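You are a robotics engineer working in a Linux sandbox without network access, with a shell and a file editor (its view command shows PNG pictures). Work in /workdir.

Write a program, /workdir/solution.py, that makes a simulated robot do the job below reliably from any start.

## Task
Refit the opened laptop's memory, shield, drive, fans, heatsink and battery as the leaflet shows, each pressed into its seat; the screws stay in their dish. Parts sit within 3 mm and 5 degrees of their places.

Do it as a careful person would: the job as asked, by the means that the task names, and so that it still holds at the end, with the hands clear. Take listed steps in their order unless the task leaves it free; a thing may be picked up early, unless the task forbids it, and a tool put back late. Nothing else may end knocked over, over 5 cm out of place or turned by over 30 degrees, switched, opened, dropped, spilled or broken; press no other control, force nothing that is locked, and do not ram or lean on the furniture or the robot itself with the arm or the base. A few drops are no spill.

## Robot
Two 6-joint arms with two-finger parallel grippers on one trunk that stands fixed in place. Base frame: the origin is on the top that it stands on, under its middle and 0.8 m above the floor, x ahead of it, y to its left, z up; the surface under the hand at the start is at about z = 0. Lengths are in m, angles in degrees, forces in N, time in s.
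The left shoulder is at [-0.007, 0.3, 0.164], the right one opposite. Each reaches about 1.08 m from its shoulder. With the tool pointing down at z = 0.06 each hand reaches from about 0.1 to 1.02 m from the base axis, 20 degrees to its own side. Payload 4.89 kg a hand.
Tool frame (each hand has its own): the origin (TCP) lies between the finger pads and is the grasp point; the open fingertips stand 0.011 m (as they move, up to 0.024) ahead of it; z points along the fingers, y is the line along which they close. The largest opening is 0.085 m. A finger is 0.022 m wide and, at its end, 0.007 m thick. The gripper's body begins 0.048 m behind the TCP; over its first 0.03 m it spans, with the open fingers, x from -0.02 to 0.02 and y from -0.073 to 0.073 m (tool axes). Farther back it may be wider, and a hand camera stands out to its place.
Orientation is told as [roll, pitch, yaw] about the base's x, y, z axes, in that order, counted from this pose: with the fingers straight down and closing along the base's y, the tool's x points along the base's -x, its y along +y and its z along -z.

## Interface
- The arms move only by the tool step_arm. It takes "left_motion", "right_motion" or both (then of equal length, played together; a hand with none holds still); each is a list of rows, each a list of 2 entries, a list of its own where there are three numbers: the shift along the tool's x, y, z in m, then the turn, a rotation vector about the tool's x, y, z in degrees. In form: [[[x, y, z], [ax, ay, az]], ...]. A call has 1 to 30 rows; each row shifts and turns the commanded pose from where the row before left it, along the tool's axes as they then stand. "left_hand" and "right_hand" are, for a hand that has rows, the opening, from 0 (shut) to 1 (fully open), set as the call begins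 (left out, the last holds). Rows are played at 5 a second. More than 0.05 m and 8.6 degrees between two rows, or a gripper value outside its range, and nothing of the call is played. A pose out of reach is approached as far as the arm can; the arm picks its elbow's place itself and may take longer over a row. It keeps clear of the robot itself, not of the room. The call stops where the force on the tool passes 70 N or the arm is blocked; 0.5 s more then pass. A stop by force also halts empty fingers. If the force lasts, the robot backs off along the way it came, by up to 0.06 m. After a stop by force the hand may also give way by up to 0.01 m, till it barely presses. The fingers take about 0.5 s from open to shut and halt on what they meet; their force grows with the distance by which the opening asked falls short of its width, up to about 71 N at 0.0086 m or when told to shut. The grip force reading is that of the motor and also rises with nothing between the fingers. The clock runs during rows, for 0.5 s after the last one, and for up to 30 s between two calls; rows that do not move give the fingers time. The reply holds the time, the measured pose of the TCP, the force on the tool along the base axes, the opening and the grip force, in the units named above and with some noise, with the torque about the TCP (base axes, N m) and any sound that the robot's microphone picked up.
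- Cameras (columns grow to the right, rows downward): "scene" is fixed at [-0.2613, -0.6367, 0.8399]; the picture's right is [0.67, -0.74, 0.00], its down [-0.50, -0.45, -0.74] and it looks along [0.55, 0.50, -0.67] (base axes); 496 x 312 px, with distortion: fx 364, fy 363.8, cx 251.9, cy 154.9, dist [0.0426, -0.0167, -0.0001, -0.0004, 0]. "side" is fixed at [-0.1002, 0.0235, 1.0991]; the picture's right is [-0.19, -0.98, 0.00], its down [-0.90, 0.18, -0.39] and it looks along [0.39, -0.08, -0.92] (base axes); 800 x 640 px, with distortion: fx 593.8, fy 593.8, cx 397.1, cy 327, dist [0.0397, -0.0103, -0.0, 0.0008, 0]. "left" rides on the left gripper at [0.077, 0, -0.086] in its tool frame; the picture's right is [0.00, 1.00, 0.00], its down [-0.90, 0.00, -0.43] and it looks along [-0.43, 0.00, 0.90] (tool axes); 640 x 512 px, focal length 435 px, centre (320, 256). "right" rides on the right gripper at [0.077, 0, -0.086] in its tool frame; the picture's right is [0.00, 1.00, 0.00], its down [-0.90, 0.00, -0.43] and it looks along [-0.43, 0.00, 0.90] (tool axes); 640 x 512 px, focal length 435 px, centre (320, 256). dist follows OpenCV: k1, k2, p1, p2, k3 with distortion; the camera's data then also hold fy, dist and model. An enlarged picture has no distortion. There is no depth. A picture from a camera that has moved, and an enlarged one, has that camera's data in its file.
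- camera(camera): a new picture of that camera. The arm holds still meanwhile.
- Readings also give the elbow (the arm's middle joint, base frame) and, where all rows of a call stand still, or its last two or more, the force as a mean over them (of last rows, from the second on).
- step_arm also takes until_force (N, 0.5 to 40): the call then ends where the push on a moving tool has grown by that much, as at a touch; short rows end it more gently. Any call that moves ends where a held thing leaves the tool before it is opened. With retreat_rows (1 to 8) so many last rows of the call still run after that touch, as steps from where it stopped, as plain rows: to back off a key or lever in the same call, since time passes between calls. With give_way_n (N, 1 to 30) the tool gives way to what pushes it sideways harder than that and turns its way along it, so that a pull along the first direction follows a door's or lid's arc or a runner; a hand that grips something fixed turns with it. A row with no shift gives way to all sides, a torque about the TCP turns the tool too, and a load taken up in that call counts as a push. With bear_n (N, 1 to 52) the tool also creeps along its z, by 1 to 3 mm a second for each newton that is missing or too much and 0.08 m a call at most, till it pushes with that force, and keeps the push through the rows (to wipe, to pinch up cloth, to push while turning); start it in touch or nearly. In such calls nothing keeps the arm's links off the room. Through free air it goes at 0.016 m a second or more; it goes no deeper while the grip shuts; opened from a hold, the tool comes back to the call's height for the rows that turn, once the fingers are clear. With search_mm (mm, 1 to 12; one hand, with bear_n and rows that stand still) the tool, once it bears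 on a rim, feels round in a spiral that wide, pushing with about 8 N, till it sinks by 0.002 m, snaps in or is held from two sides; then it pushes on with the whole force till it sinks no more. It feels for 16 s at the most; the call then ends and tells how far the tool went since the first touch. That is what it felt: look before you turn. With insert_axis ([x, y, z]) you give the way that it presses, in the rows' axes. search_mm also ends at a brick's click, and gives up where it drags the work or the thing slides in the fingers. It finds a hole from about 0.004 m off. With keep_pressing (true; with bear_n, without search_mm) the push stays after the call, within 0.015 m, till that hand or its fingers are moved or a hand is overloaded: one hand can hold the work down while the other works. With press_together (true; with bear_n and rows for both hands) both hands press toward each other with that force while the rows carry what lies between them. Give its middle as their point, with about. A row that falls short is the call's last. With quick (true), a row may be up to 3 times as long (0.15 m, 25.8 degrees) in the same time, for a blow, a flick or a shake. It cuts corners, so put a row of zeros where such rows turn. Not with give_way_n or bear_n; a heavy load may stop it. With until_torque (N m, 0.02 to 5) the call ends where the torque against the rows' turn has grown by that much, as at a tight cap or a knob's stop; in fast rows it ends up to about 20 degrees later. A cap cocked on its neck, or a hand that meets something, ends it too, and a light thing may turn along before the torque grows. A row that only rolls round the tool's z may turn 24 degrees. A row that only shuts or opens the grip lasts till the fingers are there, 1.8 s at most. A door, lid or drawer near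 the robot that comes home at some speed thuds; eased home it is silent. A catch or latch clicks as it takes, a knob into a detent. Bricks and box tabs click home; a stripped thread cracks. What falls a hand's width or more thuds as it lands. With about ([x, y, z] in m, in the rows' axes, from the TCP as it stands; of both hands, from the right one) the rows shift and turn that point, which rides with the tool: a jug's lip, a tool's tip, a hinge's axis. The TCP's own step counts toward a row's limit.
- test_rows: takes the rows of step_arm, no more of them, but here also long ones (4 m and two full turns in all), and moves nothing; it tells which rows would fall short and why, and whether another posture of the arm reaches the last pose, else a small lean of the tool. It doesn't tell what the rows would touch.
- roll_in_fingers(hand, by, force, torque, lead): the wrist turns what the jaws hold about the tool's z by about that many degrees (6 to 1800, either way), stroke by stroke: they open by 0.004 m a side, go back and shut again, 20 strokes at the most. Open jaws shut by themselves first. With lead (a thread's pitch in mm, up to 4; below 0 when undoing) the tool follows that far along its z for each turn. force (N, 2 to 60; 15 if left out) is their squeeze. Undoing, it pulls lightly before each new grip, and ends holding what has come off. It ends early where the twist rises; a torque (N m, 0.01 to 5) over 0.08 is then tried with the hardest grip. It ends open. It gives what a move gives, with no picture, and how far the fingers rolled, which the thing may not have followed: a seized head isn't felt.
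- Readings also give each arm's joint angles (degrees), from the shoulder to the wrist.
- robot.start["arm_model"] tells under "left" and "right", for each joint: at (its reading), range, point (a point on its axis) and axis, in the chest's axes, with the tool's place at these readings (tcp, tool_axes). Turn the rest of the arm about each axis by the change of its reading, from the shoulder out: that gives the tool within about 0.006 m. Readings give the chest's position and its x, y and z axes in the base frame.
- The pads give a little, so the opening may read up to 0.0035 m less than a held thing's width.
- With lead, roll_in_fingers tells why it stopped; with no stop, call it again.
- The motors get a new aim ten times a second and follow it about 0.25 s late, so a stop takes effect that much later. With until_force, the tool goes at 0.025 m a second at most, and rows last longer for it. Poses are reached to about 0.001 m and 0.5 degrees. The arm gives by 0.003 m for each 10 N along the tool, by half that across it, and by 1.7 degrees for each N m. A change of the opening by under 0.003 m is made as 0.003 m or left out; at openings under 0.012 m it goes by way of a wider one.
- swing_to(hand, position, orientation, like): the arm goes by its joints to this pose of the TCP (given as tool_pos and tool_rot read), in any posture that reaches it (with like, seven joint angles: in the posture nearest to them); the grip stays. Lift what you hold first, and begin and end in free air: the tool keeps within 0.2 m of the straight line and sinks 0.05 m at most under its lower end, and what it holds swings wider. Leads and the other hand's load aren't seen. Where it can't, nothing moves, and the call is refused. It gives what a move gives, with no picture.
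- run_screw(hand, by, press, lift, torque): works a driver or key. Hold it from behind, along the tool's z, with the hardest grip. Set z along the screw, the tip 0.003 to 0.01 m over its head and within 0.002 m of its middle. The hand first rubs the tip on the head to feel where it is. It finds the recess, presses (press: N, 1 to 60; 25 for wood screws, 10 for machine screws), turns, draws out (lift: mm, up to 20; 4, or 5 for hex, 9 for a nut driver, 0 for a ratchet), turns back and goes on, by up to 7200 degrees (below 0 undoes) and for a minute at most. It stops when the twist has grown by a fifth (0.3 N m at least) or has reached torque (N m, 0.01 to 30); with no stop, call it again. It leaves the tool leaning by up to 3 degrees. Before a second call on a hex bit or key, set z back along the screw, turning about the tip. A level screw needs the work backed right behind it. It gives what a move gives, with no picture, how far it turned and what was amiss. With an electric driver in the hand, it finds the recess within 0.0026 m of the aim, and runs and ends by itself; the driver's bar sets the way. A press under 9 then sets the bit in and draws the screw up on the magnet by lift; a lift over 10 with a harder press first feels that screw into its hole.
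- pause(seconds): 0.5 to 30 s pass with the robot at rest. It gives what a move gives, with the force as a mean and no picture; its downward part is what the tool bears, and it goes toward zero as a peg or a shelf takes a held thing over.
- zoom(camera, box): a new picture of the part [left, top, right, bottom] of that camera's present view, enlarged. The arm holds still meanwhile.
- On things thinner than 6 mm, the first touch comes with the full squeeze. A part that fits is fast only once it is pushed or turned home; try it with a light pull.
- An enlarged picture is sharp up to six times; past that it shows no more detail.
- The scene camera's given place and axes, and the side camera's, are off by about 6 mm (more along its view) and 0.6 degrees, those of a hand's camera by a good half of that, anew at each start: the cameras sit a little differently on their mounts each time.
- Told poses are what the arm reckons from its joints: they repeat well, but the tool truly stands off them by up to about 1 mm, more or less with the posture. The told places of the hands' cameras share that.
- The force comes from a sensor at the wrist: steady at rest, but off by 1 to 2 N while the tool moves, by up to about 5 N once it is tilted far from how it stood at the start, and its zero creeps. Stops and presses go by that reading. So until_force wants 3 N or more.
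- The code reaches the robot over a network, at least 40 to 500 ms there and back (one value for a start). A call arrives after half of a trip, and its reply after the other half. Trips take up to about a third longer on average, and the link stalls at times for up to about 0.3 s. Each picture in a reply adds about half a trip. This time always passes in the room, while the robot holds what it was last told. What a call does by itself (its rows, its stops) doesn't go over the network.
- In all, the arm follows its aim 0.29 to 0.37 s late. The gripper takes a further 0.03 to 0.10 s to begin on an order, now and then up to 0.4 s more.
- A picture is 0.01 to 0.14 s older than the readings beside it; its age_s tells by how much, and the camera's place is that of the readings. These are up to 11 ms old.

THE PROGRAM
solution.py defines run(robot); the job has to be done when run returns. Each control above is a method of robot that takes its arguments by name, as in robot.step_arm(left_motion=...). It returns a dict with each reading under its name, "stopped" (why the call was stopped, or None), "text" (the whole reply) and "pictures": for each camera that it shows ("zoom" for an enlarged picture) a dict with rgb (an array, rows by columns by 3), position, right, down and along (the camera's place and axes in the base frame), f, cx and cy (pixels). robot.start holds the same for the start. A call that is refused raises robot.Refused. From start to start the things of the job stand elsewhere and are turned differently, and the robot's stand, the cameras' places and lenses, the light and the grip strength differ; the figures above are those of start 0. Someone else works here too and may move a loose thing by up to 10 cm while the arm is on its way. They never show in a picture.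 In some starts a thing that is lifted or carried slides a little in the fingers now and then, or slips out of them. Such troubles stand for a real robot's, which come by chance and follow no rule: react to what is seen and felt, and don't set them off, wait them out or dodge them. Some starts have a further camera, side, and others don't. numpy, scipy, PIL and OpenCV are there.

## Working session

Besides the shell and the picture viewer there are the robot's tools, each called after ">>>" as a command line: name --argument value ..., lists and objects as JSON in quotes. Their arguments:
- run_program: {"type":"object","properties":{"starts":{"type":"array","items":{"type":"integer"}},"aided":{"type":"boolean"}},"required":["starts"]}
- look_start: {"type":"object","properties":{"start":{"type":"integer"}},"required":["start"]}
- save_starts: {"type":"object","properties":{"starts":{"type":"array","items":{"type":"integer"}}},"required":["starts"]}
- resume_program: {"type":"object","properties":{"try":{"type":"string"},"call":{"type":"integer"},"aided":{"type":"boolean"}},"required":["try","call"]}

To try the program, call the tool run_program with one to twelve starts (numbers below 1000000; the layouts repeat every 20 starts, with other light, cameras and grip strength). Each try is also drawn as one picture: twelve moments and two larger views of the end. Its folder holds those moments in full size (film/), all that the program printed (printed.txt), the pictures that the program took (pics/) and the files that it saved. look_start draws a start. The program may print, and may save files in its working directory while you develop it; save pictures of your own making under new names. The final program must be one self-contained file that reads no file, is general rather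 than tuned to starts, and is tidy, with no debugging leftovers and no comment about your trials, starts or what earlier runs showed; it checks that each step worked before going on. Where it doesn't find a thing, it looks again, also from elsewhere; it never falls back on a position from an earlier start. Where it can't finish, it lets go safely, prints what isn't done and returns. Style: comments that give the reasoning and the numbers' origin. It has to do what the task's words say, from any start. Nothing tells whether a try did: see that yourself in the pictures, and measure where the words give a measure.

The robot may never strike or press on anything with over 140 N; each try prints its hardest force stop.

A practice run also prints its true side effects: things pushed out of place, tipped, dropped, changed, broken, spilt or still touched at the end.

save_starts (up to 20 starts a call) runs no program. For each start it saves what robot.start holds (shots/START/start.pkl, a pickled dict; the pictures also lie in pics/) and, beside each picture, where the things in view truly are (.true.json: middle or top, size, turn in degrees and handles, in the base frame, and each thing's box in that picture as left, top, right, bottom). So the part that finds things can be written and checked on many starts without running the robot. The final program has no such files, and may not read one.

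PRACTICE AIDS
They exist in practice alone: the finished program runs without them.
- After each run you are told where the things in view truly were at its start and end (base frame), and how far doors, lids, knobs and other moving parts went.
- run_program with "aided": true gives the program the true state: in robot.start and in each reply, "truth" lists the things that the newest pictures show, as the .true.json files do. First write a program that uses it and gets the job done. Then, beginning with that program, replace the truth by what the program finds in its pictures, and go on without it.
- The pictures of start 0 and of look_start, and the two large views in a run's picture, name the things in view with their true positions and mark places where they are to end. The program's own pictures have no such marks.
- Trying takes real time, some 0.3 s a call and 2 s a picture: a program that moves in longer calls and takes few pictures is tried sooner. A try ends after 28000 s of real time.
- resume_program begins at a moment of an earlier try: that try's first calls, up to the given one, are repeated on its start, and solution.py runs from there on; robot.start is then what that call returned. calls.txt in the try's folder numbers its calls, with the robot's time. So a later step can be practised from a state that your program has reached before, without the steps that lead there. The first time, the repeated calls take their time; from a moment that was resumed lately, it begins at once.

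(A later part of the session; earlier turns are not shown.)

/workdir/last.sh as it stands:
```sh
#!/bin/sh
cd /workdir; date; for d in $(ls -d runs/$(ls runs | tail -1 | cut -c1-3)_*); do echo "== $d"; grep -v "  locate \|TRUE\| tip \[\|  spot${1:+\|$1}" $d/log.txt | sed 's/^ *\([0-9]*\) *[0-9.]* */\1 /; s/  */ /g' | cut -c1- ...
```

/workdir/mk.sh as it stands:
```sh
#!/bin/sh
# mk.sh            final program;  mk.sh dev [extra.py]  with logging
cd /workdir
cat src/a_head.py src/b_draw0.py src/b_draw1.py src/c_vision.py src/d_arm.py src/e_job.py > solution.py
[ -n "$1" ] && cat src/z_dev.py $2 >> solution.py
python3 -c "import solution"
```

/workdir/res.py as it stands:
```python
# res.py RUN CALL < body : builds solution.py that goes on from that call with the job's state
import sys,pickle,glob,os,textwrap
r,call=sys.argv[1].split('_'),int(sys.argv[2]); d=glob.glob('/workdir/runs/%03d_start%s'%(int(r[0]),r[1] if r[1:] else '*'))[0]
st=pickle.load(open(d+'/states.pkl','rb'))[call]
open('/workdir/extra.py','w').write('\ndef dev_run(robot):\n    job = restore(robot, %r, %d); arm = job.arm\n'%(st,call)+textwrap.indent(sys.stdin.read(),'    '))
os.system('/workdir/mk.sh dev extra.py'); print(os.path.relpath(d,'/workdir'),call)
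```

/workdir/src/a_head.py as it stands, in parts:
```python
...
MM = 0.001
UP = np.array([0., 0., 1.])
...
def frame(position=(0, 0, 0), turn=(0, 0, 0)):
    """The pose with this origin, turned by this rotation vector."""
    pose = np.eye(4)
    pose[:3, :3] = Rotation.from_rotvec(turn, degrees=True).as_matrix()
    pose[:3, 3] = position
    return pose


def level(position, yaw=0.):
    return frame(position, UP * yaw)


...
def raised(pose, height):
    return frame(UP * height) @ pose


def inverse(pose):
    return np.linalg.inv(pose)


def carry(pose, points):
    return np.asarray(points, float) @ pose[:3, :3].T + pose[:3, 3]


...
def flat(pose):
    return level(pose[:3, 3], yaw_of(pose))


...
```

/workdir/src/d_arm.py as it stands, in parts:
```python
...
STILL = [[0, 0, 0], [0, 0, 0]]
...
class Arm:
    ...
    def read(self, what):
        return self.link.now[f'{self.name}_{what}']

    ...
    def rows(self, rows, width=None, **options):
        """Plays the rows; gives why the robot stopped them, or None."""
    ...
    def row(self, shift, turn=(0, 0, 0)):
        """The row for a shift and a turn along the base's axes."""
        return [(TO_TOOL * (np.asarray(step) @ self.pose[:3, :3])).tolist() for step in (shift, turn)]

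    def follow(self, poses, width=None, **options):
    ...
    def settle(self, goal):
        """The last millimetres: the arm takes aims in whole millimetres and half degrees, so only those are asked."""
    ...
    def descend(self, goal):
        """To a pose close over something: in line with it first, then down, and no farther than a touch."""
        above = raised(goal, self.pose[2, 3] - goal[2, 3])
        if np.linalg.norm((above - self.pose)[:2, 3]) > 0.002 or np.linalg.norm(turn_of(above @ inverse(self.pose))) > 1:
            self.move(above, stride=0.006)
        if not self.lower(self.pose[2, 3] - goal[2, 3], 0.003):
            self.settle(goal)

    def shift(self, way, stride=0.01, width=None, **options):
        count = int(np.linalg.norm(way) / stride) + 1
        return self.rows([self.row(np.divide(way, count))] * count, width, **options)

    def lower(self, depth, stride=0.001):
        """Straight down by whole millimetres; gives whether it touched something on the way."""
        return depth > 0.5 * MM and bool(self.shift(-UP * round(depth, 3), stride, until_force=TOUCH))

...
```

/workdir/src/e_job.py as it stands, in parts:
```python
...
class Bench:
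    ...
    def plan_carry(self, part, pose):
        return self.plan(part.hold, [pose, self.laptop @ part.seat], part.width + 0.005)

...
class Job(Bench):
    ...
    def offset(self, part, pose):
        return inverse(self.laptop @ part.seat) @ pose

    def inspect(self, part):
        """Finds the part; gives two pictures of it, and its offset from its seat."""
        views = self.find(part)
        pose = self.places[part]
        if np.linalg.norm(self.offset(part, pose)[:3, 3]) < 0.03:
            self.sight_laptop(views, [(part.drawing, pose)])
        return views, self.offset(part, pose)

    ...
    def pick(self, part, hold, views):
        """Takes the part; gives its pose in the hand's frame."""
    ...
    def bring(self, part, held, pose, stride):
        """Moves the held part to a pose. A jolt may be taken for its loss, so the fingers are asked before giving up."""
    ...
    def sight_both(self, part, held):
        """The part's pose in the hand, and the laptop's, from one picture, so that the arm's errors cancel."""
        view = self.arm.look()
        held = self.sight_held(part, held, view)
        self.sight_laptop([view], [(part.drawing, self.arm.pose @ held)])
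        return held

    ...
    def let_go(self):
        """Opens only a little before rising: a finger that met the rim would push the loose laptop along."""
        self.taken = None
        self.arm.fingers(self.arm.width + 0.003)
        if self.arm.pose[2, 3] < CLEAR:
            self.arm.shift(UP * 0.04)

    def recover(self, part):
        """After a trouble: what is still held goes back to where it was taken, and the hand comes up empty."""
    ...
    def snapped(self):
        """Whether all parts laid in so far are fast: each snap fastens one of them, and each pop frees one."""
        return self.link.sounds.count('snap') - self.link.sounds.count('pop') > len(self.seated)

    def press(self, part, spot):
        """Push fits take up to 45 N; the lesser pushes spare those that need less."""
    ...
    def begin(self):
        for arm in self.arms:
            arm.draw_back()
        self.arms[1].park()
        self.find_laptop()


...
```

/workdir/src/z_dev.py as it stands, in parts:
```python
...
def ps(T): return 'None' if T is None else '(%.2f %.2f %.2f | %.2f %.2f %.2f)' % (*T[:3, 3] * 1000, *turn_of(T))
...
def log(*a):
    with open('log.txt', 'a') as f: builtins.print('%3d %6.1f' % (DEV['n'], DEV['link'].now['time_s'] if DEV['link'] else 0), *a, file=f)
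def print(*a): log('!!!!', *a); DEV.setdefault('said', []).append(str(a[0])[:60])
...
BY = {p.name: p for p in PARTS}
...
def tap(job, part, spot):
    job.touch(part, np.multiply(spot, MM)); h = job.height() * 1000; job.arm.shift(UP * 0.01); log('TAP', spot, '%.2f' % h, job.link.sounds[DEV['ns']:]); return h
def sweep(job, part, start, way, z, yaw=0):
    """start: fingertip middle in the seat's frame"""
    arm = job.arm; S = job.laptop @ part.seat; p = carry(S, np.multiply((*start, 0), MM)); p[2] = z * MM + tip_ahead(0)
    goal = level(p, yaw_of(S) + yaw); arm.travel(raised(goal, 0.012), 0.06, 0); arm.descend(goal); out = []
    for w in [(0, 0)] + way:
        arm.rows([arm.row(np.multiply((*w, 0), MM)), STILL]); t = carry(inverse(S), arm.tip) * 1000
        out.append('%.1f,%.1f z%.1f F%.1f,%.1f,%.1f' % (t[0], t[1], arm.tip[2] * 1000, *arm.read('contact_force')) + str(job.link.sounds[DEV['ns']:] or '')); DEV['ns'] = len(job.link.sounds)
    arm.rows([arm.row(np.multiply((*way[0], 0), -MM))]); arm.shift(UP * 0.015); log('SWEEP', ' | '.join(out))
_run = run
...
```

>>> resume_program --try "runs/052_start12" --call 323

```text
start 12: the program ran to its end; ended at 655 s after 35 calls; force stops 0; side effects: none; picture: runs/059_start12/film.png
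truly, at the start (base frame, m): memory module middle [0.281, 0.48, 0.016], turned -89.0 degrees; memory shield middle [0.216, 0.479, 0.013], turned -89.0 degrees; teal ssd middle [0.251, 0.385, 0.016], turned 1.0 degrees; brown cooling fan middle [0.233, 0.677, 0.018], turned -89.0 degrees; black cooling fan middle [0.239, 0.586, 0.018], turned -89.0 degrees; heatsink middle [0.387, 0.543, 0.016], turned -89.0 degrees; laptop battery middle [0.524, -0.08, 0.005], turned -90.0 degrees; keyboard connector latch middle [0.365, 0.036, 0.012], turned to -0.0 degrees (shut 0.0, open 90.0); touchpad connector latch middle [0.364, 0.074, 0.012], turned to -0.0 degrees (shut 0.0, open 90.0); keyboard ribbon cable middle [0.388, 0.036, 0.009], turned to -0.0 degrees (shut 0.0, open 50.0); touchpad ribbon cable middle [0.388, 0.073, 0.009], turned to -0.0 degrees (shut 0.0, open 50.0); backlight ribbon cable middle [0.376, 0.011, 0.01], turned to -0.0 degrees (shut 0.0, open 50.0); sensor ribbon cable middle [0.377, 0.0, 0.01], turned to -0.0 degrees (shut 0.0, open 50.0); opened laptop middle [0.348, 0.05, 0.012], turned -90.0 degrees; usb board connector latch middle [0.364, -0.029, 0.012], turned to -0.0 degrees (shut 0.0, open 90.0); laptop lid middle [0.349, 0.05, 0.003], turned to -0.0 degrees (shut 0.0, open 135.0)
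truly, at the end (base frame, m): memory shield middle [0.275, 0.082, 0.012], turned -90.0 degrees; teal ssd middle [0.239, 0.048, 0.012], turned -90.0 degrees; brown cooling fan middle [0.322, 0.169, 0.011], turned -89.0 degrees; black cooling fan middle [0.324, -0.057, 0.012], turned -90.0 degrees; heatsink middle [0.312, 0.051, 0.014], turned -90.0 degrees; laptop battery middle [0.524, -0.08, 0.005], turned -90.0 degrees; right fan wheel middle [0.332, -0.063, 0.012], turned to 0.5 degrees (shut 0.0, open 360.0); red antenna lead middle [0.412, -0.152, 0.045], turned to 150.0 degrees (shut 0.0, open 150.0); usb board connector latch middle [0.364, -0.028, 0.012], turned to -0.0 degrees (shut 0.0, open 90.0); steel tweezers middle [0.373, -0.187, 0.005], turned -90.0 degrees; tweezers leg middle [0.363, -0.193, 0.004], turned to -0.0 degrees (shut 0.0, open 3.0); usb board ribbon cable middle [0.381, -0.029, 0.009], turned to 0.0 degrees (shut 0.0, open 50.0); sensor connector latch middle [0.365, 0.001, 0.012], turned to -0.0 degrees (shut 0.0, open 90.0); sensor ribbon cable middle [0.377, 0.001, 0.01], turned to -0.0 degrees (shut 0.0, open 50.0); backlight connector latch middle [0.365, 0.012, 0.012], turned to -0.0 degrees (shut 0.0, open 90.0); backlight ribbon cable middle [0.376, 0.012, 0.01], turned to -0.0 degrees (shut 0.0, open 50.0)
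truly, parts that move: keyboard connector latch turns from 0 (shut) to 90 (open) degrees: -0 at the start, -0 to -0 on the way, -0 at the end; touchpad connector latch turns from 0 (shut) to 90 (open) degrees: -0 at the start, -0 to -0 on the way, -0 at the end; keyboard ribbon cable turns from 0 (shut) to 50 (open) degrees: -0 at the start, -0 to -0 on the way, -0 at the end; touchpad ribbon cable turns from 0 (shut) to 50 (open) degrees: -0 at the start, -0 to -0 on the way, -0 at the end; backlight ribbon cable turns from 0 (shut) to 50 (open) degrees: -0 at the start, -0 to -0 on the way, -0 at the end; sensor ribbon cable turns from 0 (shut) to 50 (open) degrees: -0 at the start, -0 to -0 on the way, -0 at the end; usb board connector latch turns from 0 (shut) to 90 (open) degrees: -0 at the start, -0 to -0 on the way, -0 at the end; laptop lid turns from 0 (shut) to 135 (open) degrees: -0 at the start, -0 to -0 on the way, -0 at the end
real 54 s; 0 troubles; sssssp 5 seated
```

```bash
cd /workdir && W=700 ./last.sh
```

```text
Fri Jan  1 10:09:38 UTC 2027
== runs/059_start12
337 SWEEP 35.0,152.9 z16.6 F-0.9,-0.4,0.6 | 34.5,154.1 z16.5 F-0.5,-0.2,0.8 | 34.6,155.1 z16.5 F-0.7,-1.0,0.8 | 34.4,155.7 z16.6 F-1.3,-2.3,0.8 | 34.2,156.7 z16.5 F-1.9,-2.5,1.3 | 34.5,157.4 z16.6 F-1.2,-3.3,0.8 | 34.5,157.8 z16.8 F-1.7,-4.4,0.5 | 34.9,158.7 z16.9 F-1.3,-6.1,1.0
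342 INSPECT heatsink left (0.14 -0.29 1.91 | 0.69 -0.00 -0.12)
348 TAP (18, 165, 0.3) 17.79 []
358 TAP (18, -161, 0.3) 15.29 []
```

```bash
cd /workdir && for r in 038 039 040 041 042 043 044 045 046 047 048 049; do echo "== $r"; grep "PRESSED\|INSPECT\|TAP\|PROBE\|!!!!" runs/${r}_start12/log.txt | sed 's/^ *\([0-9]*\) *[0-9.]* */\1 /; s/  */ /g; s/heatsink left //; s/INSPECT/I/; s/PROBE //' | tr -d "'" | cut -c1-170 | tail -14; done
```

```text
== 038
192 I brown fan left (-88.83 510.20 5.90 | -0.36 -0.16 1.02)
237 I black fan left (-86.38 643.23 6.85 | -0.50 0.23 1.19)
291 I (74.12 492.57 5.30 | -0.77 0.35 1.15)
338 I (0.17 -0.08 1.32 | 0.40 0.31 0.21)
354 I (-0.09 0.09 1.36 | 0.42 0.19 0.19)
361 (-20, 161, 14) [16.53, 15.63] []
369 (-20, -160, 14) [16.03, 15.63] []
== 039
231 (-36, 0, 14) [19.83, 19.63, 19.33, 19.23] []
238 (-30, 33, 14) [19.13, 18.43, 18.23] []
245 (-56, -45, 14) [20.43, 20.03, 19.93] []
254 (-20, 161, 14) [15.93, 15.33, 14.93] []
262 (-20, -160, 14) [15.53, 15.23, 14.73] []
262 at -1.2 -0.5
267 I (-5.19 1.02 1.84 | 0.74 1.26 0.26)
294 I (-0.15 -0.97 1.41 | 0.59 -0.30 -0.21)
302 (-36, 0, 14) [16.53, 16.23, 15.13, 14.94] []
310 (-30, 33, 14) [16.53, 15.43, 15.13, snap] [pop]
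317 (-56, -45, 14) [16.23, 15.03, 14.63, snap] [pop]
325 (-20, 161, 14) [17.03, 16.63, 15.33] []
336 (-20, -160, 14) [15.63, 14.23, 14.03] []
341 I (-0.16 -0.65 1.85 | 0.70 -0.46 -0.31)
== 040
328 I (-0.18 -0.93 2.38 | 0.78 -0.29 0.09)
343 (-25, 20, 14) [16.43, 16.23, 15.73, 15.63, 15.53, 15.43, 15.43, 15.53, 15.63, 15.73, 16.03, 16.43] []
348 I (-0.02 -0.95 1.78 | 0.62 0.06 -0.07)
364 (-40, -40, 14) [16.13, 15.33, 15.13, 14.93, 14.83, 14.74, 14.75, 14.85, 14.94, 15.05, 15.45, 16.15] []
369 I (-0.20 -0.82 2.45 | 0.71 -0.26 0.03)
376 (-20, 161, 14) [16.83, 16.73, 16.63, 16.83] []
384 (-20, -160, 14) [15.73, 15.53, 15.43, 15.83] []
== 041
330 I (-0.04 -0.78 2.11 | 0.23 -0.46 -0.51)
340 (-20, 161, 14) [16.93, 16.73, 16.63, 16.73] []
349 (-20, -160, 14) [16.23, 16.13, 16.03, 16.23] []
363 (-25, 0, 14) [16.73, 16.63, 16.43, 16.33, 16.23, 16.23, 16.33, 16.43, 16.63, 16.73] []
376 (-30, 33, 14) [16.83, 16.63, 16.53, 16.33, 16.33, 16.33, 16.43, 16.63, 16.73, 16.63] []
389 (-56, -45, 14) [16.83, 16.73, 16.63, 16.53, 16.43, 16.43, 16.53, 16.63, 16.73, 16.63] []
394 I (0.03 -0.81 1.65 | 0.27 -0.25 -0.78)
398 I (-0.03 -0.83 1.70 | 0.27 -0.39 -0.76)
406 (-20, 161, 14) [16.83, 16.73, 16.73, 16.83] []
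414 (-20, -160, 14) [16.33, 16.23, 16.23, 16.23] []
425 (-25, 0, 14) [16.83, 16.73, 16.73, 16.83] []
432 (-82, -110, 15) [16.73, 16.63, 16.63, 16.73] []
440 (-82, 120, 14) [16.33, 16.23, 16.23, 16.33] []
445 I (0.13 -0.86 1.75 | 0.29 -0.36 -0.90)
== 042
256 drag (-20, -160, 14) 0.1,-0.1 z15.83 F-1.2,1.1,5 | 0.0,-0.0 z15.83 F1.0,1.1,7 | -1.1,-0.4 z16.13 F0.4,1.2,7 | -1.0,-0.4 z16.13 F-2.0,1.3,5 | -0.2,-0.6 z15.63 F-3.5,1.
261 I (-0.04 0.24 0.95 | 0.69 -0.43 -0.28)
275 drag (-20, 161, 14) 0.1,-0.1 z16.73 F-2.2,0.9,6 | 0.1,-0.1 z16.83 F-2.3,1.0,6 | 0.1,-0.6 z16.73 F-1.6,3.4,6 | 0.1,-0.7 z16.73 F-2.2,1.4,6 | 0.2,-0.6 z16.73 F-2.7,-1.6
280 I (0.18 -0.17 0.37 | 0.52 -0.28 -0.45)
295 drag (-20, -160, 14) 0.0,-0.1 z15.13 F-1.7,0.6,5 | 0.0,-1.0 z14.33 F-1.4,2.7,6 | 0.3,-1.5 z14.43 F-1.2,2.7,6 | 0.3,-1.4 z14.43 F-1.6,0.7,6 | 0.4,-1.4 z14.43 F-2.0,-2.
300 I (0.46 0.09 0.46 | 0.60 -0.11 -0.55)
314 (-25, 0, 14) [16.53, 16.03, 15.63, 15.53, 15.43, 15.43, 15.53, 15.63, 15.83, 16.43] []
327 (-30, 33, 14) [16.53, 16.33, 15.83, 15.73, 15.33, snap, 15.43, 15.63, 15.73, 16.33, pop] []
339 (-56, -45, 14) [16.13, 15.33, 15.03, 14.93, 14.63, snap, 14.73, 14.83, 14.93, 16.13, pop] []
344 I (0.49 -0.09 0.33 | 0.51 -0.14 -0.57)
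353 (-20, 161, 14) [16.83, 16.63, 16.63, 16.73] []
361 (-20, -160, 14) [15.83, 15.33, 14.63, 15.43] []
369 (-25, 0, 14) [16.53, 16.43, 16.33, 16.33] []
374 I (0.42 0.14 0.40 | 0.49 0.05 -0.57)
== 043
378 I (0.45 0.01 0.36 | 0.57 -0.19 -0.53)
389 drag (-20, 161, 14) 0.0,-0.0 z16.83 F-2.3,0.5,6 | -0.4,-0.0 z16.83 F2.1,-0.3,5 | -0.7,0.5 z16.93 F2.1,-0.4,5 | -2.0,0.3 z16.83 F2.3,-1.1,5 | -2.4,0.4 z16.83 F2.4,-1.0
394 I (0.53 -0.09 0.22 | 0.48 0.00 -0.61)
404 drag (-20, 161, 14) 0.0,0.0 z16.63 F-3.4,0.6,7 | 0.1,0.6 z16.73 F-1.3,-4.9,6 | 0.0,1.0 z16.73 F-1.6,-6.1,6 | 0.1,2.3 z16.63 F-2.1,-7.4,6 | -0.3,2.8 z16.63 F-2.2,0.6,3
409 I (0.49 -0.12 0.27 | 0.48 -0.16 -0.58)
419 drag (-20, -160, 14) -0.0,-0.0 z15.33 F-1.8,0.8,5 | 0.0,0.0 z15.63 F-0.7,0.1,2
432 (-25, 0, 14) [16.23, 15.83, 15.53, 15.43, 15.33, 15.33, 15.43, 15.53, 15.73, 16.43] []
447 (-30, 33, 14) [16.33, 16.13, 15.93, 15.73, 15.43, snap, 15.53, 15.73, 15.83, 16.43, pop] []
460 (-56, -45, 14) [16.23, 15.33, 15.03, 14.93, 14.63, snap, 14.73, 14.83, 14.93, 16.23, pop] []
465 I (0.44 -0.11 0.31 | 0.53 -0.14 -0.56)
474 (-20, 161, 14) [17.03, 16.83, 16.83, 16.93] []
485 (-20, -160, 14) [15.83, 15.53, 15.43, 15.63] []
494 (-25, 0, 14) [16.23, 16.13, 16.13, 16.23] []
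499 I (0.49 -0.09 0.51 | 0.57 -0.24 -0.54)
== 044
449 I (0.69 -0.01 0.72 | 0.56 -0.42 -0.63)
457 (-20, 161, 14) [17.33, 16.83, 16.73, 16.93] []
465 (-20, -160, 14) [15.43, 14.53, 14.63, 15.73] []
479 (-25, 10, 14) [16.43, 16.03, 15.53, 15.43, 15.33, 15.33, 15.43, 15.53, 15.83, 16.53] []
484 I (0.48 -0.09 0.39 | 0.48 -0.22 -0.54)
496 pinch (-43.7, 122) w 9.6 g 39 off [-0.38 -0.16 -0.29] | 0.0,0.0 z13.61 F-4.9,1.4,4 | 0.0,0.0 z13.61 F-2.0,0.7,4 | -0.4,-0.0 z13.61 F0.3,0.5,6 | -0.4,-0.0 z13.71 F-0.9
501 I (0.72 -0.10 0.51 | 0.62 -0.28 -0.66)
512 (-20, 161, 14) [16.93, 16.53, 16.53, 17.03] []
522 (-20, -160, 14) [15.63, 14.43, 14.33, 15.33] []
538 (-25, 10, 14) [16.73, 16.03, 15.53, 15.33, 15.33, 15.33, 15.43, 15.53, 15.83, 16.63] []
543 I (0.52 -0.10 0.49 | 0.47 -0.23 -0.57)
554 (-20, 161, 14) [16.73, 16.63, 16.63, 16.73] []
563 (-20, -160, 14) [15.83, 15.53, 15.43, 15.73] []
571 (-25, 0, 14) [16.33, 16.23, 16.23, 16.33] []
== 045
461 I (0.07 1.04 0.40 | 0.40 0.19 0.46)
471 pinch (-45.3, 122) w 9.6 g 18 off [-0.22 0.16 -0.19] | 0.0,0.0 z13.81 F0.5,-0.4,1 | -0.3,-0.1 z13.71 F2.1,-1.5,4 | -0.5,-0.3 z14.01 F2.3,-1.0,4 | -0.7,-0.4 z14.01 F0.
476 I (-0.22 0.92 0.21 | 0.48 0.17 0.81)
486 (-20, 161, 14) [16.63, 15.53, 15.63, 16.33] []
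493 (-20, -160, 14) [15.63, 14.23, 14.33, 15.53] []
498 I (0.21 0.32 0.23 | 0.50 0.16 0.88)
510 pinch (-45.3, 122) w 6.7 g 0 off [-0.02 -0.53 2.21] | -0.2,-0.0 z16.46 F-0.4,0.2,1 | 0.3,0.8 z16.46 F-0.9,-1.0,3 | 0.3,1.5 z16.36 F-0.5,0.0,2 | 0.3,1.5 z16.46 F-0.1,0
515 I (0.36 0.32 0.17 | 0.55 0.19 0.71)
523 (-20, 161, 14) [16.63, 15.43, 15.53, 16.23] []
531 (-20, -160, 14) [15.83, 14.83, 14.83, 15.53] []
536 I (0.03 0.29 0.29 | 0.54 0.05 0.75)
551 (-25, 10, 14) [16.23, 16.03, 15.23, 15.03, 14.83, 14.83, 15.13, 15.23, 15.83, 15.93] []
564 (-30, 33, 14) [16.43, 16.23, 15.73, 15.63, 15.33, 15.33, 15.63, 15.73, 16.13, 16.23] []
569 I (-0.17 0.98 0.32 | 0.41 0.24 0.75)
== 046
430 (-56, -45, 14) [16.23, 15.93, F8, 15.23, F13, 15.13, F30, 14.73, F50, snap, 14.83, 14.93, 14.93, 16.13, pop] []
435 I (0.04 -0.10 0.35 | 0.49 -0.12 -0.18)
447 (-30, 33, 14) [16.33, 16.23, F7, 16.03, F14, 15.73, F29, 15.33, F52, snap, 15.53, 15.63, 15.73, 16.63, pop] []
452 I (-0.07 -0.09 0.43 | 0.47 -0.16 -0.17)
469 (-40, -25, 14) [16.03, 15.83, F6, 15.13, F13, 14.84, F27, 14.39, F52, 14.30, F63, 14.44, 14.66, 15.24, 15.54] []
474 I (-0.05 -0.13 0.44 | 0.53 -0.19 -0.22)
487 (-75, -60, 14) [15.93, 15.73, F6, 15.23, F13, 14.23, F31, 14.13, F53, 14.13, F62, 14.23, 15.13, 15.73, 15.83] []
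492 I (-0.01 -0.10 0.33 | 0.52 -0.12 -0.19)
503 (-45, 75, 14) [16.53, 16.43, F6, 16.23, F12, 15.13, F31, snap, 15.23, 15.43, 16.53, pop] []
508 I (-0.03 -0.10 0.63 | 0.45 -0.15 -0.15)
516 (-20, 161, 14) [16.73, 16.63, F4, 16.63, 16.63] []
524 (-20, -160, 14) [15.63, 15.23, F6, 15.13, 15.83] []
532 (-25, 0, 14) [16.33, 16.13, F6, 16.23, 16.23] []
537 I (0.06 -0.07 0.42 | 0.54 -0.10 -0.24)
== 047
454 (-30, 33, 14) [16.33, 16.03, F14, 15.43, F30, 15.13, F52, 15.43, 15.83, 16.33] []
459 I (-0.22 0.78 0.13 | 0.49 0.16 0.49)
474 pinch (-45.6, 122) w 9.6 g 16 off [-0.21 -0.33 0.21] | 0.0,0.0 z14.21 F-1.6,0.2,4 | -0.4,0.0 z14.21 F1.7,-1.0,1 | -1.5,-0.4 z13.91 F2.4,-0.8,1 | -2.0,-0.6 z14.01 F3.3
479 I (-0.33 0.64 0.32 | 0.44 0.10 1.26)
489 (-45, 75, 14) [16.23, 16.03, F14, 15.83, F30, 15.55, F51, 15.65, 16.05, 16.34] []
494 I (-0.32 0.61 0.32 | 0.50 0.06 1.28)
506 (-56, -45, 14) [16.03, 15.33, F13, 15.03, F31, 14.94, F51, 15.03, 15.23, 16.13] []
511 I (-0.07 0.71 0.25 | 0.51 0.14 1.12)
521 (-30, 33, 14) [16.23, 15.93, F14, 15.53, F29, 15.23, F50, 15.53, 15.83, 16.33] []
526 I (-0.28 0.66 0.35 | 0.47 0.19 1.07)
535 (-20, 161, 14) [16.53, 15.93, F6, 16.33, 16.33] []
544 (-20, -160, 14) [15.73, 15.43, F5, 15.43, 15.63] []
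552 (-25, 0, 14) [16.23, 16.13, F4, 16.13, 16.23] []
557 I (0.03 0.38 0.21 | 0.52 0.15 0.99)
== 048
387 at 0 -1
392 I (76.91 494.56 2.94 | -0.84 0.18 0.80)
434 I (0.55 0.68 1.18 | 0.59 0.20 -1.85)
444 (-20, 161, 14) [17.73, 17.53, F7, 17.43, 17.53] []
452 (-20, -160, 14) [16.53, 16.03, F8, 15.83, 16.33] []
462 (-45, 75, 14) [17.73, 16.63, F14, 16.23, F30, 16.14, F51, 16.13, 16.53, 17.03] []
467 I (0.26 0.63 1.37 | 0.28 -0.82 -1.82)
467 at -1.3 -0.2
471 I (1.59 0.80 1.11 | 0.36 -0.50 -2.03)
505 I (0.13 0.29 0.90 | 0.27 -0.47 -1.40)
512 (-20, 161, 14) [16.53, 16.43, F7, 16.43, 16.73] []
522 (-20, -160, 14) [16.23, 15.83, F7, 15.63, 16.23] []
533 (-45, 75, 14) [16.43, 16.13, F15, 15.63, F29, 15.34, F52, 15.45, 16.44, 16.94] []
538 I (0.07 0.24 0.71 | 0.35 -0.31 -1.39)
== 049
378 I (0.43 -0.02 0.45 | 0.56 -0.28 -0.56)
391 pinch (-45.6, 122) w 9.6 g 17 off [-0.45 -0.18 -0.39] | -0.0,-0.0 z13.51 F-2.6,0.6,4 | -0.1,-0.0 z13.61 F1.1,-0.3,3 | -0.7,-0.0 z13.71 F1.1,-0.6,3 | -1.6,-0.0 z13.61 
396 I (-0.09 0.17 0.59 | 0.61 -0.22 0.19)
406 drag (-20, 161, 14) 0.3,-0.1 z16.63 F-2.0,-0.5,7 | 0.4,-0.1 z16.63 F-1.3,-3.5,8 | 0.0,0.4 z16.73 F-2.2,-5.8,9 | -0.7,0.1 z16.73 F-0.1,-0.7,1
411 I (-0.09 -0.07 0.47 | 0.40 -0.14 0.10)
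423 (-20, 161, 14) [16.93, 16.73, F7, 15.63, F20, 15.43, F42, 15.43, 15.63, 14.43, 15.83] []
428 I (0.29 0.67 0.09 | 0.34 0.00 0.14)
437 (-27, 5, 14) [15.63, 15.23, F14, 14.33, F29, snap, 14.53, 14.33] []
442 I (0.17 0.63 -1.25 | 0.35 -0.09 0.17)
```

```bash
cd /workdir && cat >> src/z_dev.py <<'EOF'
def landing(job, H, aim, high, low):
    arm = job.arm; views, off = job.inspect(H); _, hold = job.plan_carry(H, job.places[H]); held = job.pick(H, hold, views)
    start, seat = flat(arm.pose @ held), job.laptop @ H.seat
    for stop in [frame((min(0, seat[0, 3] - start[0, 3]), 0, 0)) @ start, raised(seat, 0.03)]: job.bring(H, held, stop, 0.02)
    A = level((aim[0] * MM, aim[1] * MM, 0), aim[2])
    held = job.sight_both(H, held)
    arm.descend(raised(job.laptop @ H.seat @ A, high * MM) @ inverse(held)); held = job.sight_both(H, held)
    for rnd in range(2):
        goal = raised(job.laptop @ H.seat @ A, high * MM) @ inverse(held); out = []
        for i in range(12):
            e = inverse(A) @ job.offset(H, arm.pose @ held); p = carry(e, [(-0.03, 0, 0), (0.05, 0, 0), (0, 0.15, 0), (0, -0.15, 0)]) * 1000
            err = max(abs(p[0, 1]), abs(p[1, 1]), abs(p[2, 0]) / 2.5, abs(p[3, 0]) / 2.5); out.append('%.2f' % err)
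            if err < 0.25: break
            sg = (-1) ** i
            arm.follow([raised(goal, 0.004) @ level((0.003 * sg, 0.003 * (-1) ** (i // 2), 0), 2 * sg), goal]); arm.settle(goal)
        log('   dither', *out)
        if i == 0 and rnd: break
        held = job.sight_both(H, held)
    if low < high: arm.lower((high - low) * MM)
    log('RELEASE', aim, high, low, ps(job.offset(H, arm.pose @ held)))
    job.places[H] = arm.pose @ held; job.let_go()
    job.inspect(H); tap(job, H, (18, 165, 0.3)); tap(job, H, (18, -161, 0.3))
EOF
python3 res.py 35_12 281 <<'EOF'
H = BY['heatsink']
for aim, high, low in [((-0.8, 0.5, 0.1), 7, 7), ((-0.8, 0.5, 0.1), 7, 3), ((-0.8, 0.1, 0.1), 7, 7), ((-0.8, 0.9, 0.1), 7, 7), ((0, 0.5, 0.1), 7, 7), ((-1.5, 0.5, 0.1), 7, 7), ((-0.8, -0.3, 0.1), 7, 7)]:
    try: landing(job, H, aim, high, low)
    except Trouble as t: print(t); job.recover(H)
EOF
```

```text
runs/035_start12 281
```

>>> resume_program --try "runs/035_start12" --call 281 --aided true

```text
start 12: the program ran to its end; ended at 1077 s after 311 calls; force stops 0; side effects: none; picture: runs/060_start12/film.png
truly, at the start (base frame, m): memory module middle [0.281, 0.48, 0.016], turned -89.0 degrees; memory shield middle [0.216, 0.479, 0.013], turned -89.0 degrees; teal ssd middle [0.251, 0.385, 0.016], turned 1.0 degrees; brown cooling fan middle [0.233, 0.677, 0.018], turned -89.0 degrees; black cooling fan middle [0.239, 0.586, 0.018], turned -89.0 degrees; heatsink middle [0.387, 0.543, 0.016], turned -89.0 degrees; laptop battery middle [0.524, -0.08, 0.005], turned -90.0 degrees; keyboard connector latch middle [0.365, 0.036, 0.012], turned to -0.0 degrees (shut 0.0, open 90.0); touchpad connector latch middle [0.364, 0.074, 0.012],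 turned to -0.0 degrees (shut 0.0, open 90.0); keyboard ribbon cable middle [0.388, 0.036, 0.009], turned to -0.0 degrees (shut 0.0, open 50.0); touchpad ribbon cable middle [0.388, 0.073, 0.009], turned to -0.0 degrees (shut 0.0, open 50.0); backlight ribbon cable middle [0.376, 0.011, 0.01], turned to -0.0 degrees (shut 0.0, open 50.0); sensor ribbon cable middle [0.377, 0.0, 0.01], turned to -0.0 degrees (shut 0.0, open 50.0); opened laptop middle [0.348, 0.05, 0.012], turned -90.0 degrees; usb board connector latch middle [0.364, -0.029, 0.012], turned to -0.0 degrees (shut 0.0, open 90.0); laptop lid middle [0.349, 0.05, 0.003], turned to -0.0 degrees (shut 0.0, open 135.0)
truly, at the end (base frame, m): memory shield middle [0.276, 0.08, 0.012], turned -90.0 degrees; teal ssd middle [0.24, 0.045, 0.012], turned -90.0 degrees; brown cooling fan middle [0.322, 0.167, 0.011], turned -89.0 degrees; black cooling fan middle [0.326, -0.058, 0.011], turned -90.0 degrees; heatsink middle [0.313, 0.05, 0.013], turned -90.0 degrees; laptop battery middle [0.524, -0.08, 0.005], turned -90.0 degrees; right fan wheel middle [0.334, -0.065, 0.011], turned to 0.5 degrees (shut 0.0, open 360.0); red antenna lead middle [0.415, -0.153, 0.045], turned to 150.0 degrees (shut 0.0, open 150.0); steel tweezers middle [0.373, -0.187, 0.005], turned -90.0 degrees; usb board connector latch middle [0.366, -0.03, 0.012], turned to -0.0 degrees (shut 0.0, open 90.0); tweezers leg middle [0.363, -0.193, 0.004], turned to -0.0 degrees (shut 0.0, open 3.0); usb board ribbon cable middle [0.383, -0.03, 0.009], turned to -0.0 degrees (shut 0.0, open 50.0); sensor connector latch middle [0.367, 0.0, 0.012], turned to -0.0 degrees (shut 0.0, open 90.0); sensor ribbon cable middle [0.378, 0.0, 0.01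], turned to -0.0 degrees (shut 0.0, open 50.0); backlight connector latch middle [0.367, 0.01, 0.012], turned to -0.0 degrees (shut 0.0, open 90.0); backlight ribbon cable middle [0.378, 0.01, 0.01], turned to -0.0 degrees (shut 0.0, open 50.0)
truly, parts that move: keyboard connector latch turns from 0 (shut) to 90 (open) degrees: -0 at the start, -0 to -0 on the way, -0 at the end; touchpad connector latch turns from 0 (shut) to 90 (open) degrees: -0 at the start, -0 to -0 on the way, -0 at the end; keyboard ribbon cable turns from 0 (shut) to 50 (open) degrees: -0 at the start, -0 to -0 on the way, -0 at the end; touchpad ribbon cable turns from 0 (shut) to 50 (open) degrees: -0 at the start, -0 to -0 on the way, -0 at the end; backlight ribbon cable turns from 0 (shut) to 50 (open) degrees: -0 at the start, -0 to -0 on the way, -0 at the end; sensor ribbon cable turns from 0 (shut) to 50 (open) degrees: -0 at the start, -0 to -0 on the way, -0 at the end; usb board connector latch turns from 0 (shut) to 90 (open) degrees: -0 at the start, -0 to -0 on the way, -0 at the end; laptop lid turns from 0 (shut) to 135 (open) degrees: -0 at the start, -0 to -0 on the way, -0 at the end
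real 552 s; 1 troubles; ssssspspspsps 5 seated
```

```bash
cd /workdir && ./last.sh " offset \|>>" | awk '!(/INSPECT/ && prev ~ /TAP/) {print} {prev=$0}'; grep heard runs/060_start12/log.txt | cut -c1-12,150-
```

```text
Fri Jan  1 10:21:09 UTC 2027
== runs/060_start12
291 INSPECT heatsink left (76.20 492.85 5.95 | -0.83 0.44 0.85)
300 !!!! the heatsink is not between the fingers
310 INSPECT heatsink left (75.88 490.71 5.33 | -0.91 0.52 1.40)
328 dither 0.24
329 dither 0.24
330 RELEASE (-0.8, 0.5, 0.1) 7 3 (-1.14 0.27 4.90 | -0.54 0.61 0.03)
337 INSPECT heatsink left (-0.04 -0.45 2.21 | 0.78 -0.25 0.06)
343 TAP (18, 165, 0.3) 17.63 []
349 TAP (18, -161, 0.3) 15.53 []
370 dither 0.11
371 dither 0.07
371 RELEASE (-0.8, 0.1, 0.1) 7 7 (-0.77 0.11 7.00 | -0.17 0.44 0.04)
378 INSPECT heatsink left (0.02 -0.23 2.12 | 0.73 -0.28 -0.18)
384 TAP (18, 165, 0.3) 18.11 []
391 TAP (18, -161, 0.3) 15.21 []
412 dither 0.42 0.11
413 dither 0.14
413 RELEASE (-0.8, 0.9, 0.1) 7 7 (-0.99 0.82 6.96 | 0.19 0.22 0.04)
420 INSPECT heatsink left (0.06 -0.27 1.96 | 0.66 0.05 -0.24)
425 TAP (18, 165, 0.3) 17.69 []
431 TAP (18, -161, 0.3) 15.43 []
459 dither 0.94 0.15
460 dither 0.11
460 RELEASE (0, 0.5, 0.1) 7 7 (0.07 0.42 7.00 | 0.01 0.06 0.15)
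467 INSPECT heatsink left (-0.08 0.11 2.37 | 0.85 -0.08 -0.24)
472 TAP (18, 165, 0.3) 18.89 []
479 TAP (18, -161, 0.3) 15.51 []
521 dither 0.46 0.25 0.32 0.35 0.87 0.39 0.22
522 dither 0.23
522 RELEASE (-1.5, 0.5, 0.1) 7 7 (-1.30 0.60 6.79 | -0.11 0.19 -0.04)
529 INSPECT heatsink left (-1.10 0.12 4.00 | -0.37 0.10 -0.13)
534 TAP (18, 165, 0.3) 16.03 []
541 TAP (18, -161, 0.3) 20.73 []
565 dither 1.10 0.18
567 dither 0.30 0.08
568 RELEASE (-0.8, -0.3, 0.1) 7 7 (-0.39 -0.01 7.12 | 0.03 0.09 -0.03)
575 INSPECT heatsink left (0.20 0.34 1.75 | 0.57 0.20 -0.15)
582 TAP (18, 165, 0.3) 15.71 []
592 TAP (18, -161, 0.3) 15.59 []
403  759.8  
404  761.4  
409  768.9  
453  845.7  
490  911.9  
497  922.2  
505  932.6  
564 1029.1  
```

```bash
cd /workdir && grep -h heard runs/059_start12/log.txt | cut -c1-200; python3 - <<'EOF'
p='src/z_dev.py'; s=open(p).read()
s=s.replace("arm.rows([arm.row(np.multiply((*w, 0), MM)), STILL]); t = carry","arm.rows([arm.row(np.multiply((*w, 0)[:3], MM)), STILL, STILL]); t = carry")
s=s.replace("    arm.rows([arm.row(np.multiply((*way[0], 0), -MM))]); arm.shift(UP * 0.015); log('SWEEP'","    arm.shift(UP * 0.015); log('SWEEP'")
open(p,'w').write(s)
EOF
python3 res.py 52_12 323 <<'EOF'
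H = BY['heatsink']
sweep(job, H, (15, 152), [(0, 1)] * 5 + [(0, 0, -1)] * 4 + [(0, -1)] * 3, 17.0)
job.inspect(H)
tap(job, H, (18, 165, 0.3)); tap(job, H, (18, -161, 0.3))
EOF
```

```text
338  621.2     left {} tip [346.96 208.42  65.53] [-0.2, 0.1, -0.2] F [-0.9, -2.1, -0.7] w 0.0 45.0 ['heard: pop']
runs/052_start12 323
```

>>> resume_program --try "runs/052_start12" --call 323

```text
start 12: the program ran to its end; ended at 661 s after 37 calls; force stops 0; side effects: none; picture: runs/061_start12/film.png
truly, at the start (base frame, m): memory module middle [0.281, 0.48, 0.016], turned -89.0 degrees; memory shield middle [0.216, 0.479, 0.013], turned -89.0 degrees; teal ssd middle [0.251, 0.385, 0.016], turned 1.0 degrees; brown cooling fan middle [0.233, 0.677, 0.018], turned -89.0 degrees; black cooling fan middle [0.239, 0.586, 0.018], turned -89.0 degrees; heatsink middle [0.387, 0.543, 0.016], turned -89.0 degrees; laptop battery middle [0.524, -0.08, 0.005], turned -90.0 degrees; keyboard connector latch middle [0.365, 0.036, 0.012], turned to -0.0 degrees (shut 0.0, open 90.0); touchpad connector latch middle [0.364, 0.074, 0.012], turned to -0.0 degrees (shut 0.0, open 90.0); keyboard ribbon cable middle [0.388, 0.036, 0.009], turned to -0.0 degrees (shut 0.0, open 50.0); touchpad ribbon cable middle [0.388, 0.073, 0.009], turned to -0.0 degrees (shut 0.0, open 50.0); backlight ribbon cable middle [0.376, 0.011, 0.01], turned to -0.0 degrees (shut 0.0, open 50.0); sensor ribbon cable middle [0.377, 0.0, 0.01], turned to -0.0 degrees (shut 0.0, open 50.0); opened laptop middle [0.348, 0.05, 0.012], turned -90.0 degrees; usb board connector latch middle [0.364, -0.029, 0.012], turned to -0.0 degrees (shut 0.0, open 90.0); laptop lid middle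 [0.349, 0.05, 0.003], turned to -0.0 degrees (shut 0.0, open 135.0)
truly, at the end (base frame, m): memory shield middle [0.274, 0.081, 0.012], turned -90.0 degrees; teal ssd middle [0.239, 0.047, 0.012], turned -90.0 degrees; brown cooling fan middle [0.321, 0.168, 0.011], turned -89.0 degrees; black cooling fan middle [0.324, -0.057, 0.011], turned -90.0 degrees; heatsink middle [0.312, 0.05, 0.013], turned -90.0 degrees; laptop battery middle [0.524, -0.08, 0.005], turned -90.0 degrees; right fan wheel middle [0.332, -0.064, 0.011], turned to 0.3 degrees (shut 0.0, open 360.0); red antenna lead middle [0.412, -0.153, 0.045], turned to 150.0 degrees (shut 0.0, open 150.0); steel tweezers middle [0.373, -0.187, 0.005], turned -90.0 degrees; usb board connector latch middle [0.364, -0.029, 0.012], turned to -0.0 degrees (shut 0.0, open 90.0); usb board ribbon cable middle [0.381, -0.03, 0.009], turned to -0.0 degrees (shut 0.0, open 50.0); sensor connector latch middle [0.365, 0.0, 0.012], turned to -0.0 degrees (shut 0.0, open 90.0); sensor ribbon cable middle [0.377, 0.0, 0.01], turned to -0.0 degrees (shut 0.0, open 50.0); backlight connector latch middle [0.365, 0.011, 0.012], turned to -0.0 degrees (shut 0.0, open 90.0); backlight ribbon cable middle [0.376, 0.011, 0.01], turned to 0.0 degrees (shut 0.0, open 50.0); keyboard connector latch middle [0.364, 0.037, 0.012], turned to -0.0 degrees (shut 0.0, open 90.0)
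truly, parts that move: keyboard connector latch turns from 0 (shut) to 90 (open) degrees: -0 at the start, -0 to -0 on the way, -0 at the end; touchpad connector latch turns from 0 (shut) to 90 (open) degrees: -0 at the start, -0 to -0 on the way, -0 at the end; keyboard ribbon cable turns from 0 (shut) to 50 (open) degrees: -0 at the start, -0 to -0 on the way, -0 at the end; touchpad ribbon cable turns from 0 (shut) to 50 (open) degrees: -0 at the start, -0 to -0 on the way, -0 at the end; backlight ribbon cable turns from 0 (shut) to 50 (open) degrees: -0 at the start, -0 to -0 on the way, 0 at the end; sensor ribbon cable turns from 0 (shut) to 50 (open) degrees: -0 at the start, -0 to -0 on the way, -0 at the end; usb board connector latch turns from 0 (shut) to 90 (open) degrees: -0 at the start, -0 to -0 on the way, -0 at the end; laptop lid turns from 0 (shut) to 135 (open) degrees: -0 at the start, -0 to -0 on the way, -0 at the end
real 66 s; 0 troubles; sssssps 5 seated
```

```bash
cd /workdir && W=900 ./last.sh;  grep -h heard runs/061_start12/log.txt | cut -c1-200
```

```text
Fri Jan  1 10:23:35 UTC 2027
== runs/061_start12
342 SWEEP 15.1,151.8 z17.4 F-0.6,-0.2,1.0 | 15.3,152.5 z17.2 F-0.5,0.4,1.4 | 14.5,153.7 z17.2 F-0.8,0.0,0.7 | 14.7,154.7 z17.4 F-0.4,-1.0,1.0 | 15.0,155.7 z17.4 F-0.4,-1.4,1.6 | 15.0,156.3 z17.2 F-1.5,-3.3,1.5 | 14.9,156.4 z17.2 F-1.6,-4.4,1.5 | 15.1,156.5 z17.0 F-1.6,-4.6,3.7 | 15.3,156.4 z16.0 F-1.4,-4.8,4.0 | 15.4,155.4 z15.5 F0.2,-6.8,4.4 | 15.5,154.6 z15.4 F-0.2,-5.5,4.9['pop'] | 15.4,153.7 z15.3 F-0.6,-5.4,6.7['snap'] | 15.4,153.6 z15.2 F0.0,-1.4,6.7
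347 INSPECT heatsink left (-0.10 -0.44 1.88 | 0.66 -0.16 -0.14)
352 TAP (18, 165, 0.3) 17.49 []
360 TAP (18, -161, 0.3) 15.59 []
339  625.0     left {} tip [328.03 204.18  15.43] [-0.3, -0.3, 0.6] F [-0.2, -5.5, 4.9] w 0.0 44.6 ['heard: pop']
340  626.4     left {} tip [327.93 203.28  15.33] [-0.3, -0.3, 0.6] F [-0.6, -5.4, 6.7] w 0.0 44.9 ['heard: snap']
```

```bash
cd /workdir && cat > exp.py <<'EOF'

def dev_run(robot):
    job = Job(robot); job.begin(); H = BY['heatsink']
    for aim in [(0, 1.2, 0), (0, -1.2, 0), (1, 0, 0.5)]:
        try: landing(job, H, aim, 7, 7)
        except Trouble as t: print(t); job.recover(H)
        if job.snapped(): break
    sweep(job, H, (15, 150), [(0, 1)] * 6 + [(0, -1)] * 3, 14.2)
    job.inspect(H)
    job.press(H, H.presses[2]); job.inspect(H); job.inspect(H)
    tap(job, H, (18, 165, 0.3)); tap(job, H, (18, -161, 0.3))
EOF
./mk.sh dev exp.py
```

```text
(no output)
```

>>> run_program --starts '[12]' --aided true

```text
start 12: the program ran to its end; ended at 490 s after 286 calls; force stops 0; side effects: none; picture: runs/062_start12/film.png
truly, at the start (base frame, m): memory module middle [0.281, 0.48, 0.016], turned -89.0 degrees; memory shield middle [0.216, 0.479, 0.013], turned -89.0 degrees; teal ssd middle [0.251, 0.385, 0.016], turned 1.0 degrees; brown cooling fan middle [0.233, 0.677, 0.018], turned -89.0 degrees; black cooling fan middle [0.239, 0.586, 0.018], turned -89.0 degrees; heatsink middle [0.387, 0.543, 0.016], turned -89.0 degrees; laptop battery middle [0.524, -0.08, 0.005], turned -90.0 degrees; keyboard connector latch middle [0.365, 0.036, 0.012], turned to -0.0 degrees (shut 0.0, open 90.0); touchpad connector latch middle [0.364, 0.074, 0.012], turned to -0.0 degrees (shut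 0.0, open 90.0); keyboard ribbon cable middle [0.388, 0.036, 0.009], turned to -0.0 degrees (shut 0.0, open 50.0); touchpad ribbon cable middle [0.388, 0.073, 0.009], turned to -0.0 degrees (shut 0.0, open 50.0); backlight ribbon cable middle [0.376, 0.011, 0.01], turned to -0.0 degrees (shut 0.0, open 50.0); sensor ribbon cable middle [0.377, 0.0, 0.01], turned to -0.0 degrees (shut 0.0, open 50.0); opened laptop middle [0.348, 0.05, 0.012], turned -90.0 degrees; usb board connector latch middle [0.364, -0.029, 0.012], turned to -0.0 degrees (shut 0.0, open 90.0); laptop lid middle [0.349, 0.05, 0.003], turned to -0.0 degrees (shut 0.0, open 135.0)
truly, at the end (base frame, m): memory module middle [0.281, 0.48, 0.016], turned -89.0 degrees; memory shield middle [0.216, 0.479, 0.013], turned -89.0 degrees; teal ssd middle [0.251, 0.385, 0.016], turned 1.0 degrees; brown cooling fan middle [0.233, 0.677, 0.018], turned -89.0 degrees; black cooling fan middle [0.239, 0.586, 0.018], turned -89.0 degrees; heatsink middle [0.312, 0.05, 0.013], turned -90.0 degrees; laptop battery middle [0.524, -0.08, 0.005], turned -90.0 degrees; red antenna lead middle [0.413, -0.152, 0.045], turned to 150.0 degrees (shut 0.0, open 150.0); steel tweezers middle [0.373, -0.187, 0.005], turned -90.0 degrees; usb board connector latch middle [0.365, -0.028, 0.012], turned to -0.0 degrees (shut 0.0, open 90.0); tweezers leg middle [0.363, -0.193, 0.004], turned to -0.0 degrees (shut 0.0, open 3.0); usb board ribbon cable middle [0.381, -0.029, 0.009], turned to -0.0 degrees (shut 0.0, open 50.0); sensor connector latch middle [0.365, 0.001, 0.012], turned to -0.0 degrees (shut 0.0, open 90.0); sensor ribbon cable middle [0.377, 0.001, 0.01], turned to -0.0 degrees (shut 0.0, open 50.0);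 backlight connector latch middle [0.365, 0.012, 0.012], turned to -0.0 degrees (shut 0.0, open 90.0); backlight ribbon cable middle [0.376, 0.012, 0.01], turned to 0.0 degrees (shut 0.0, open 50.0)
truly, parts that move: keyboard connector latch turns from 0 (shut) to 90 (open) degrees: -0 at the start, -0 to -0 on the way, -0 at the end; touchpad connector latch turns from 0 (shut) to 90 (open) degrees: -0 at the start, -0 to -0 on the way, -0 at the end; keyboard ribbon cable turns from 0 (shut) to 50 (open) degrees: -0 at the start, -0 to -0 on the way, -0 at the end; touchpad ribbon cable turns from 0 (shut) to 50 (open) degrees: -0 at the start, -0 to -0 on the way, -0 at the end; backlight ribbon cable turns from 0 (shut) to 50 (open) degrees: -0 at the start, -0 to -0 on the way, 0 at the end; sensor ribbon cable turns from 0 (shut) to 50 (open) degrees: -0 at the start, -0 to -0 on the way, -0 at the end; usb board connector latch turns from 0 (shut) to 90 (open) degrees: -0 at the start, -0 to -0 on the way, -0 at the end; laptop lid turns from 0 (shut) to 135 (open) degrees: -0 at the start, -0 to -0 on the way, -0 at the end
real 468 s; 0 troubles;  0 seated
```

```bash
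cd /workdir && W=700 ./last.sh " offset \|>>" | awk '!(/INSPECT/ && prev ~ /TAP/) {print} {prev=$0}'; grep heard runs/062_start12/log.txt | cut -c1-200
```

```text
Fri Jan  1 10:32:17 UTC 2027
== runs/062_start12
16 calibrated True left (3.02 0.75 -1.75 | 0.37 0.33 0.07) laptop (350.66 51.14 -0.00 | 0.00 0.00 -0.06)
22 INSPECT heatsink left (76.47 492.94 4.16 | -0.89 0.31 0.82)
46 dither 0.61 0.22
70 dither 0.55 0.48 0.61 0.48 0.34 0.32 0.50 0.53 0.74 0.48 0.48 0.31
71 RELEASE (0, 1.2, 0) 7 7 (-0.78 1.82 7.28 | 0.08 0.00 0.37)
78 INSPECT heatsink left (-0.14 -0.65 1.64 | 0.52 -0.19 -0.02)
83 TAP (18, 165, 0.3) 17.11 []
93 TAP (18, -161, 0.3) 15.41 []
127 dither 0.42 0.44 0.29 0.22
146 dither 0.50 0.41 0.68 0.50 0.36 0.79 0.17
147 RELEASE (0, -1.2, 0) 7 7 (0.12 -1.42 7.16 | -0.19 -0.13 0.08)
154 INSPECT heatsink left (2.96 -0.81 1.80 | 0.65 0.25 -0.96)
159 TAP (18, 165, 0.3) 17.51 []
165 TAP (18, -161, 0.3) 15.63 []
193 dither 0.31 0.45 0.40 0.62 0.18
206 dither 0.40 0.49 0.40 0.38 0.45 0.42 0.22
207 RELEASE (1, 0, 0.5) 7 7 (1.46 -0.35 6.84 | -0.12 -0.07 0.51)
214 INSPECT heatsink left (1.64 -1.25 2.85 | -0.23 -0.48 0.24)
223 TAP (18, 165, 0.3) 16.83 []
230 TAP (18, -161, 0.3) 17.93 []
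248 SWEEP 14.5,149.7 z14.6 F-1.6,0.6,8.6 | 14.5,149.7 z14.6 F-1.6,-2.6,6.7 | 14.2,150.7 z14.5 F0.1,-3.4,6.3 | 14.3,151.5 z14.4 F-2.1,-3.4,6.5 | 14.4,152.3 z14.5 F-2.2,-3.9,6.4 | 14.1,153.3 z14.7 F0.3,-5.1,6.1 | 14.5,154.1 z14.7 F-0.2,-7.7,5.7 | 14.5,154.1 z14.7 F-2.0,-4.2,6.4 | 14.5,154.0 z14.7 F-1.2,-0.7,6.7 | 14.5,153.9 z14.6 F-0.7,3.0,6.4
253 INSPECT heatsink left (-0.05 -0.63 1.29 | 0.39 0.07 -0.26)
266 PRESSED heatsink [12.5 5. 0.2] left 1.2 t:16.51 10:16.33 25:15.71 50:15.50 25:15.58 10:15.74 2:16.30 
271 INSPECT heatsink left (-0.04 -0.67 1.46 | 0.41 -0.01 -0.26)
275 INSPECT heatsink left (-0.07 -0.68 1.38 | 0.44 -0.06 -0.29)
280 TAP (18, 165, 0.3) 16.91 []
286 TAP (18, -161, 0.3) 15.53 []
```

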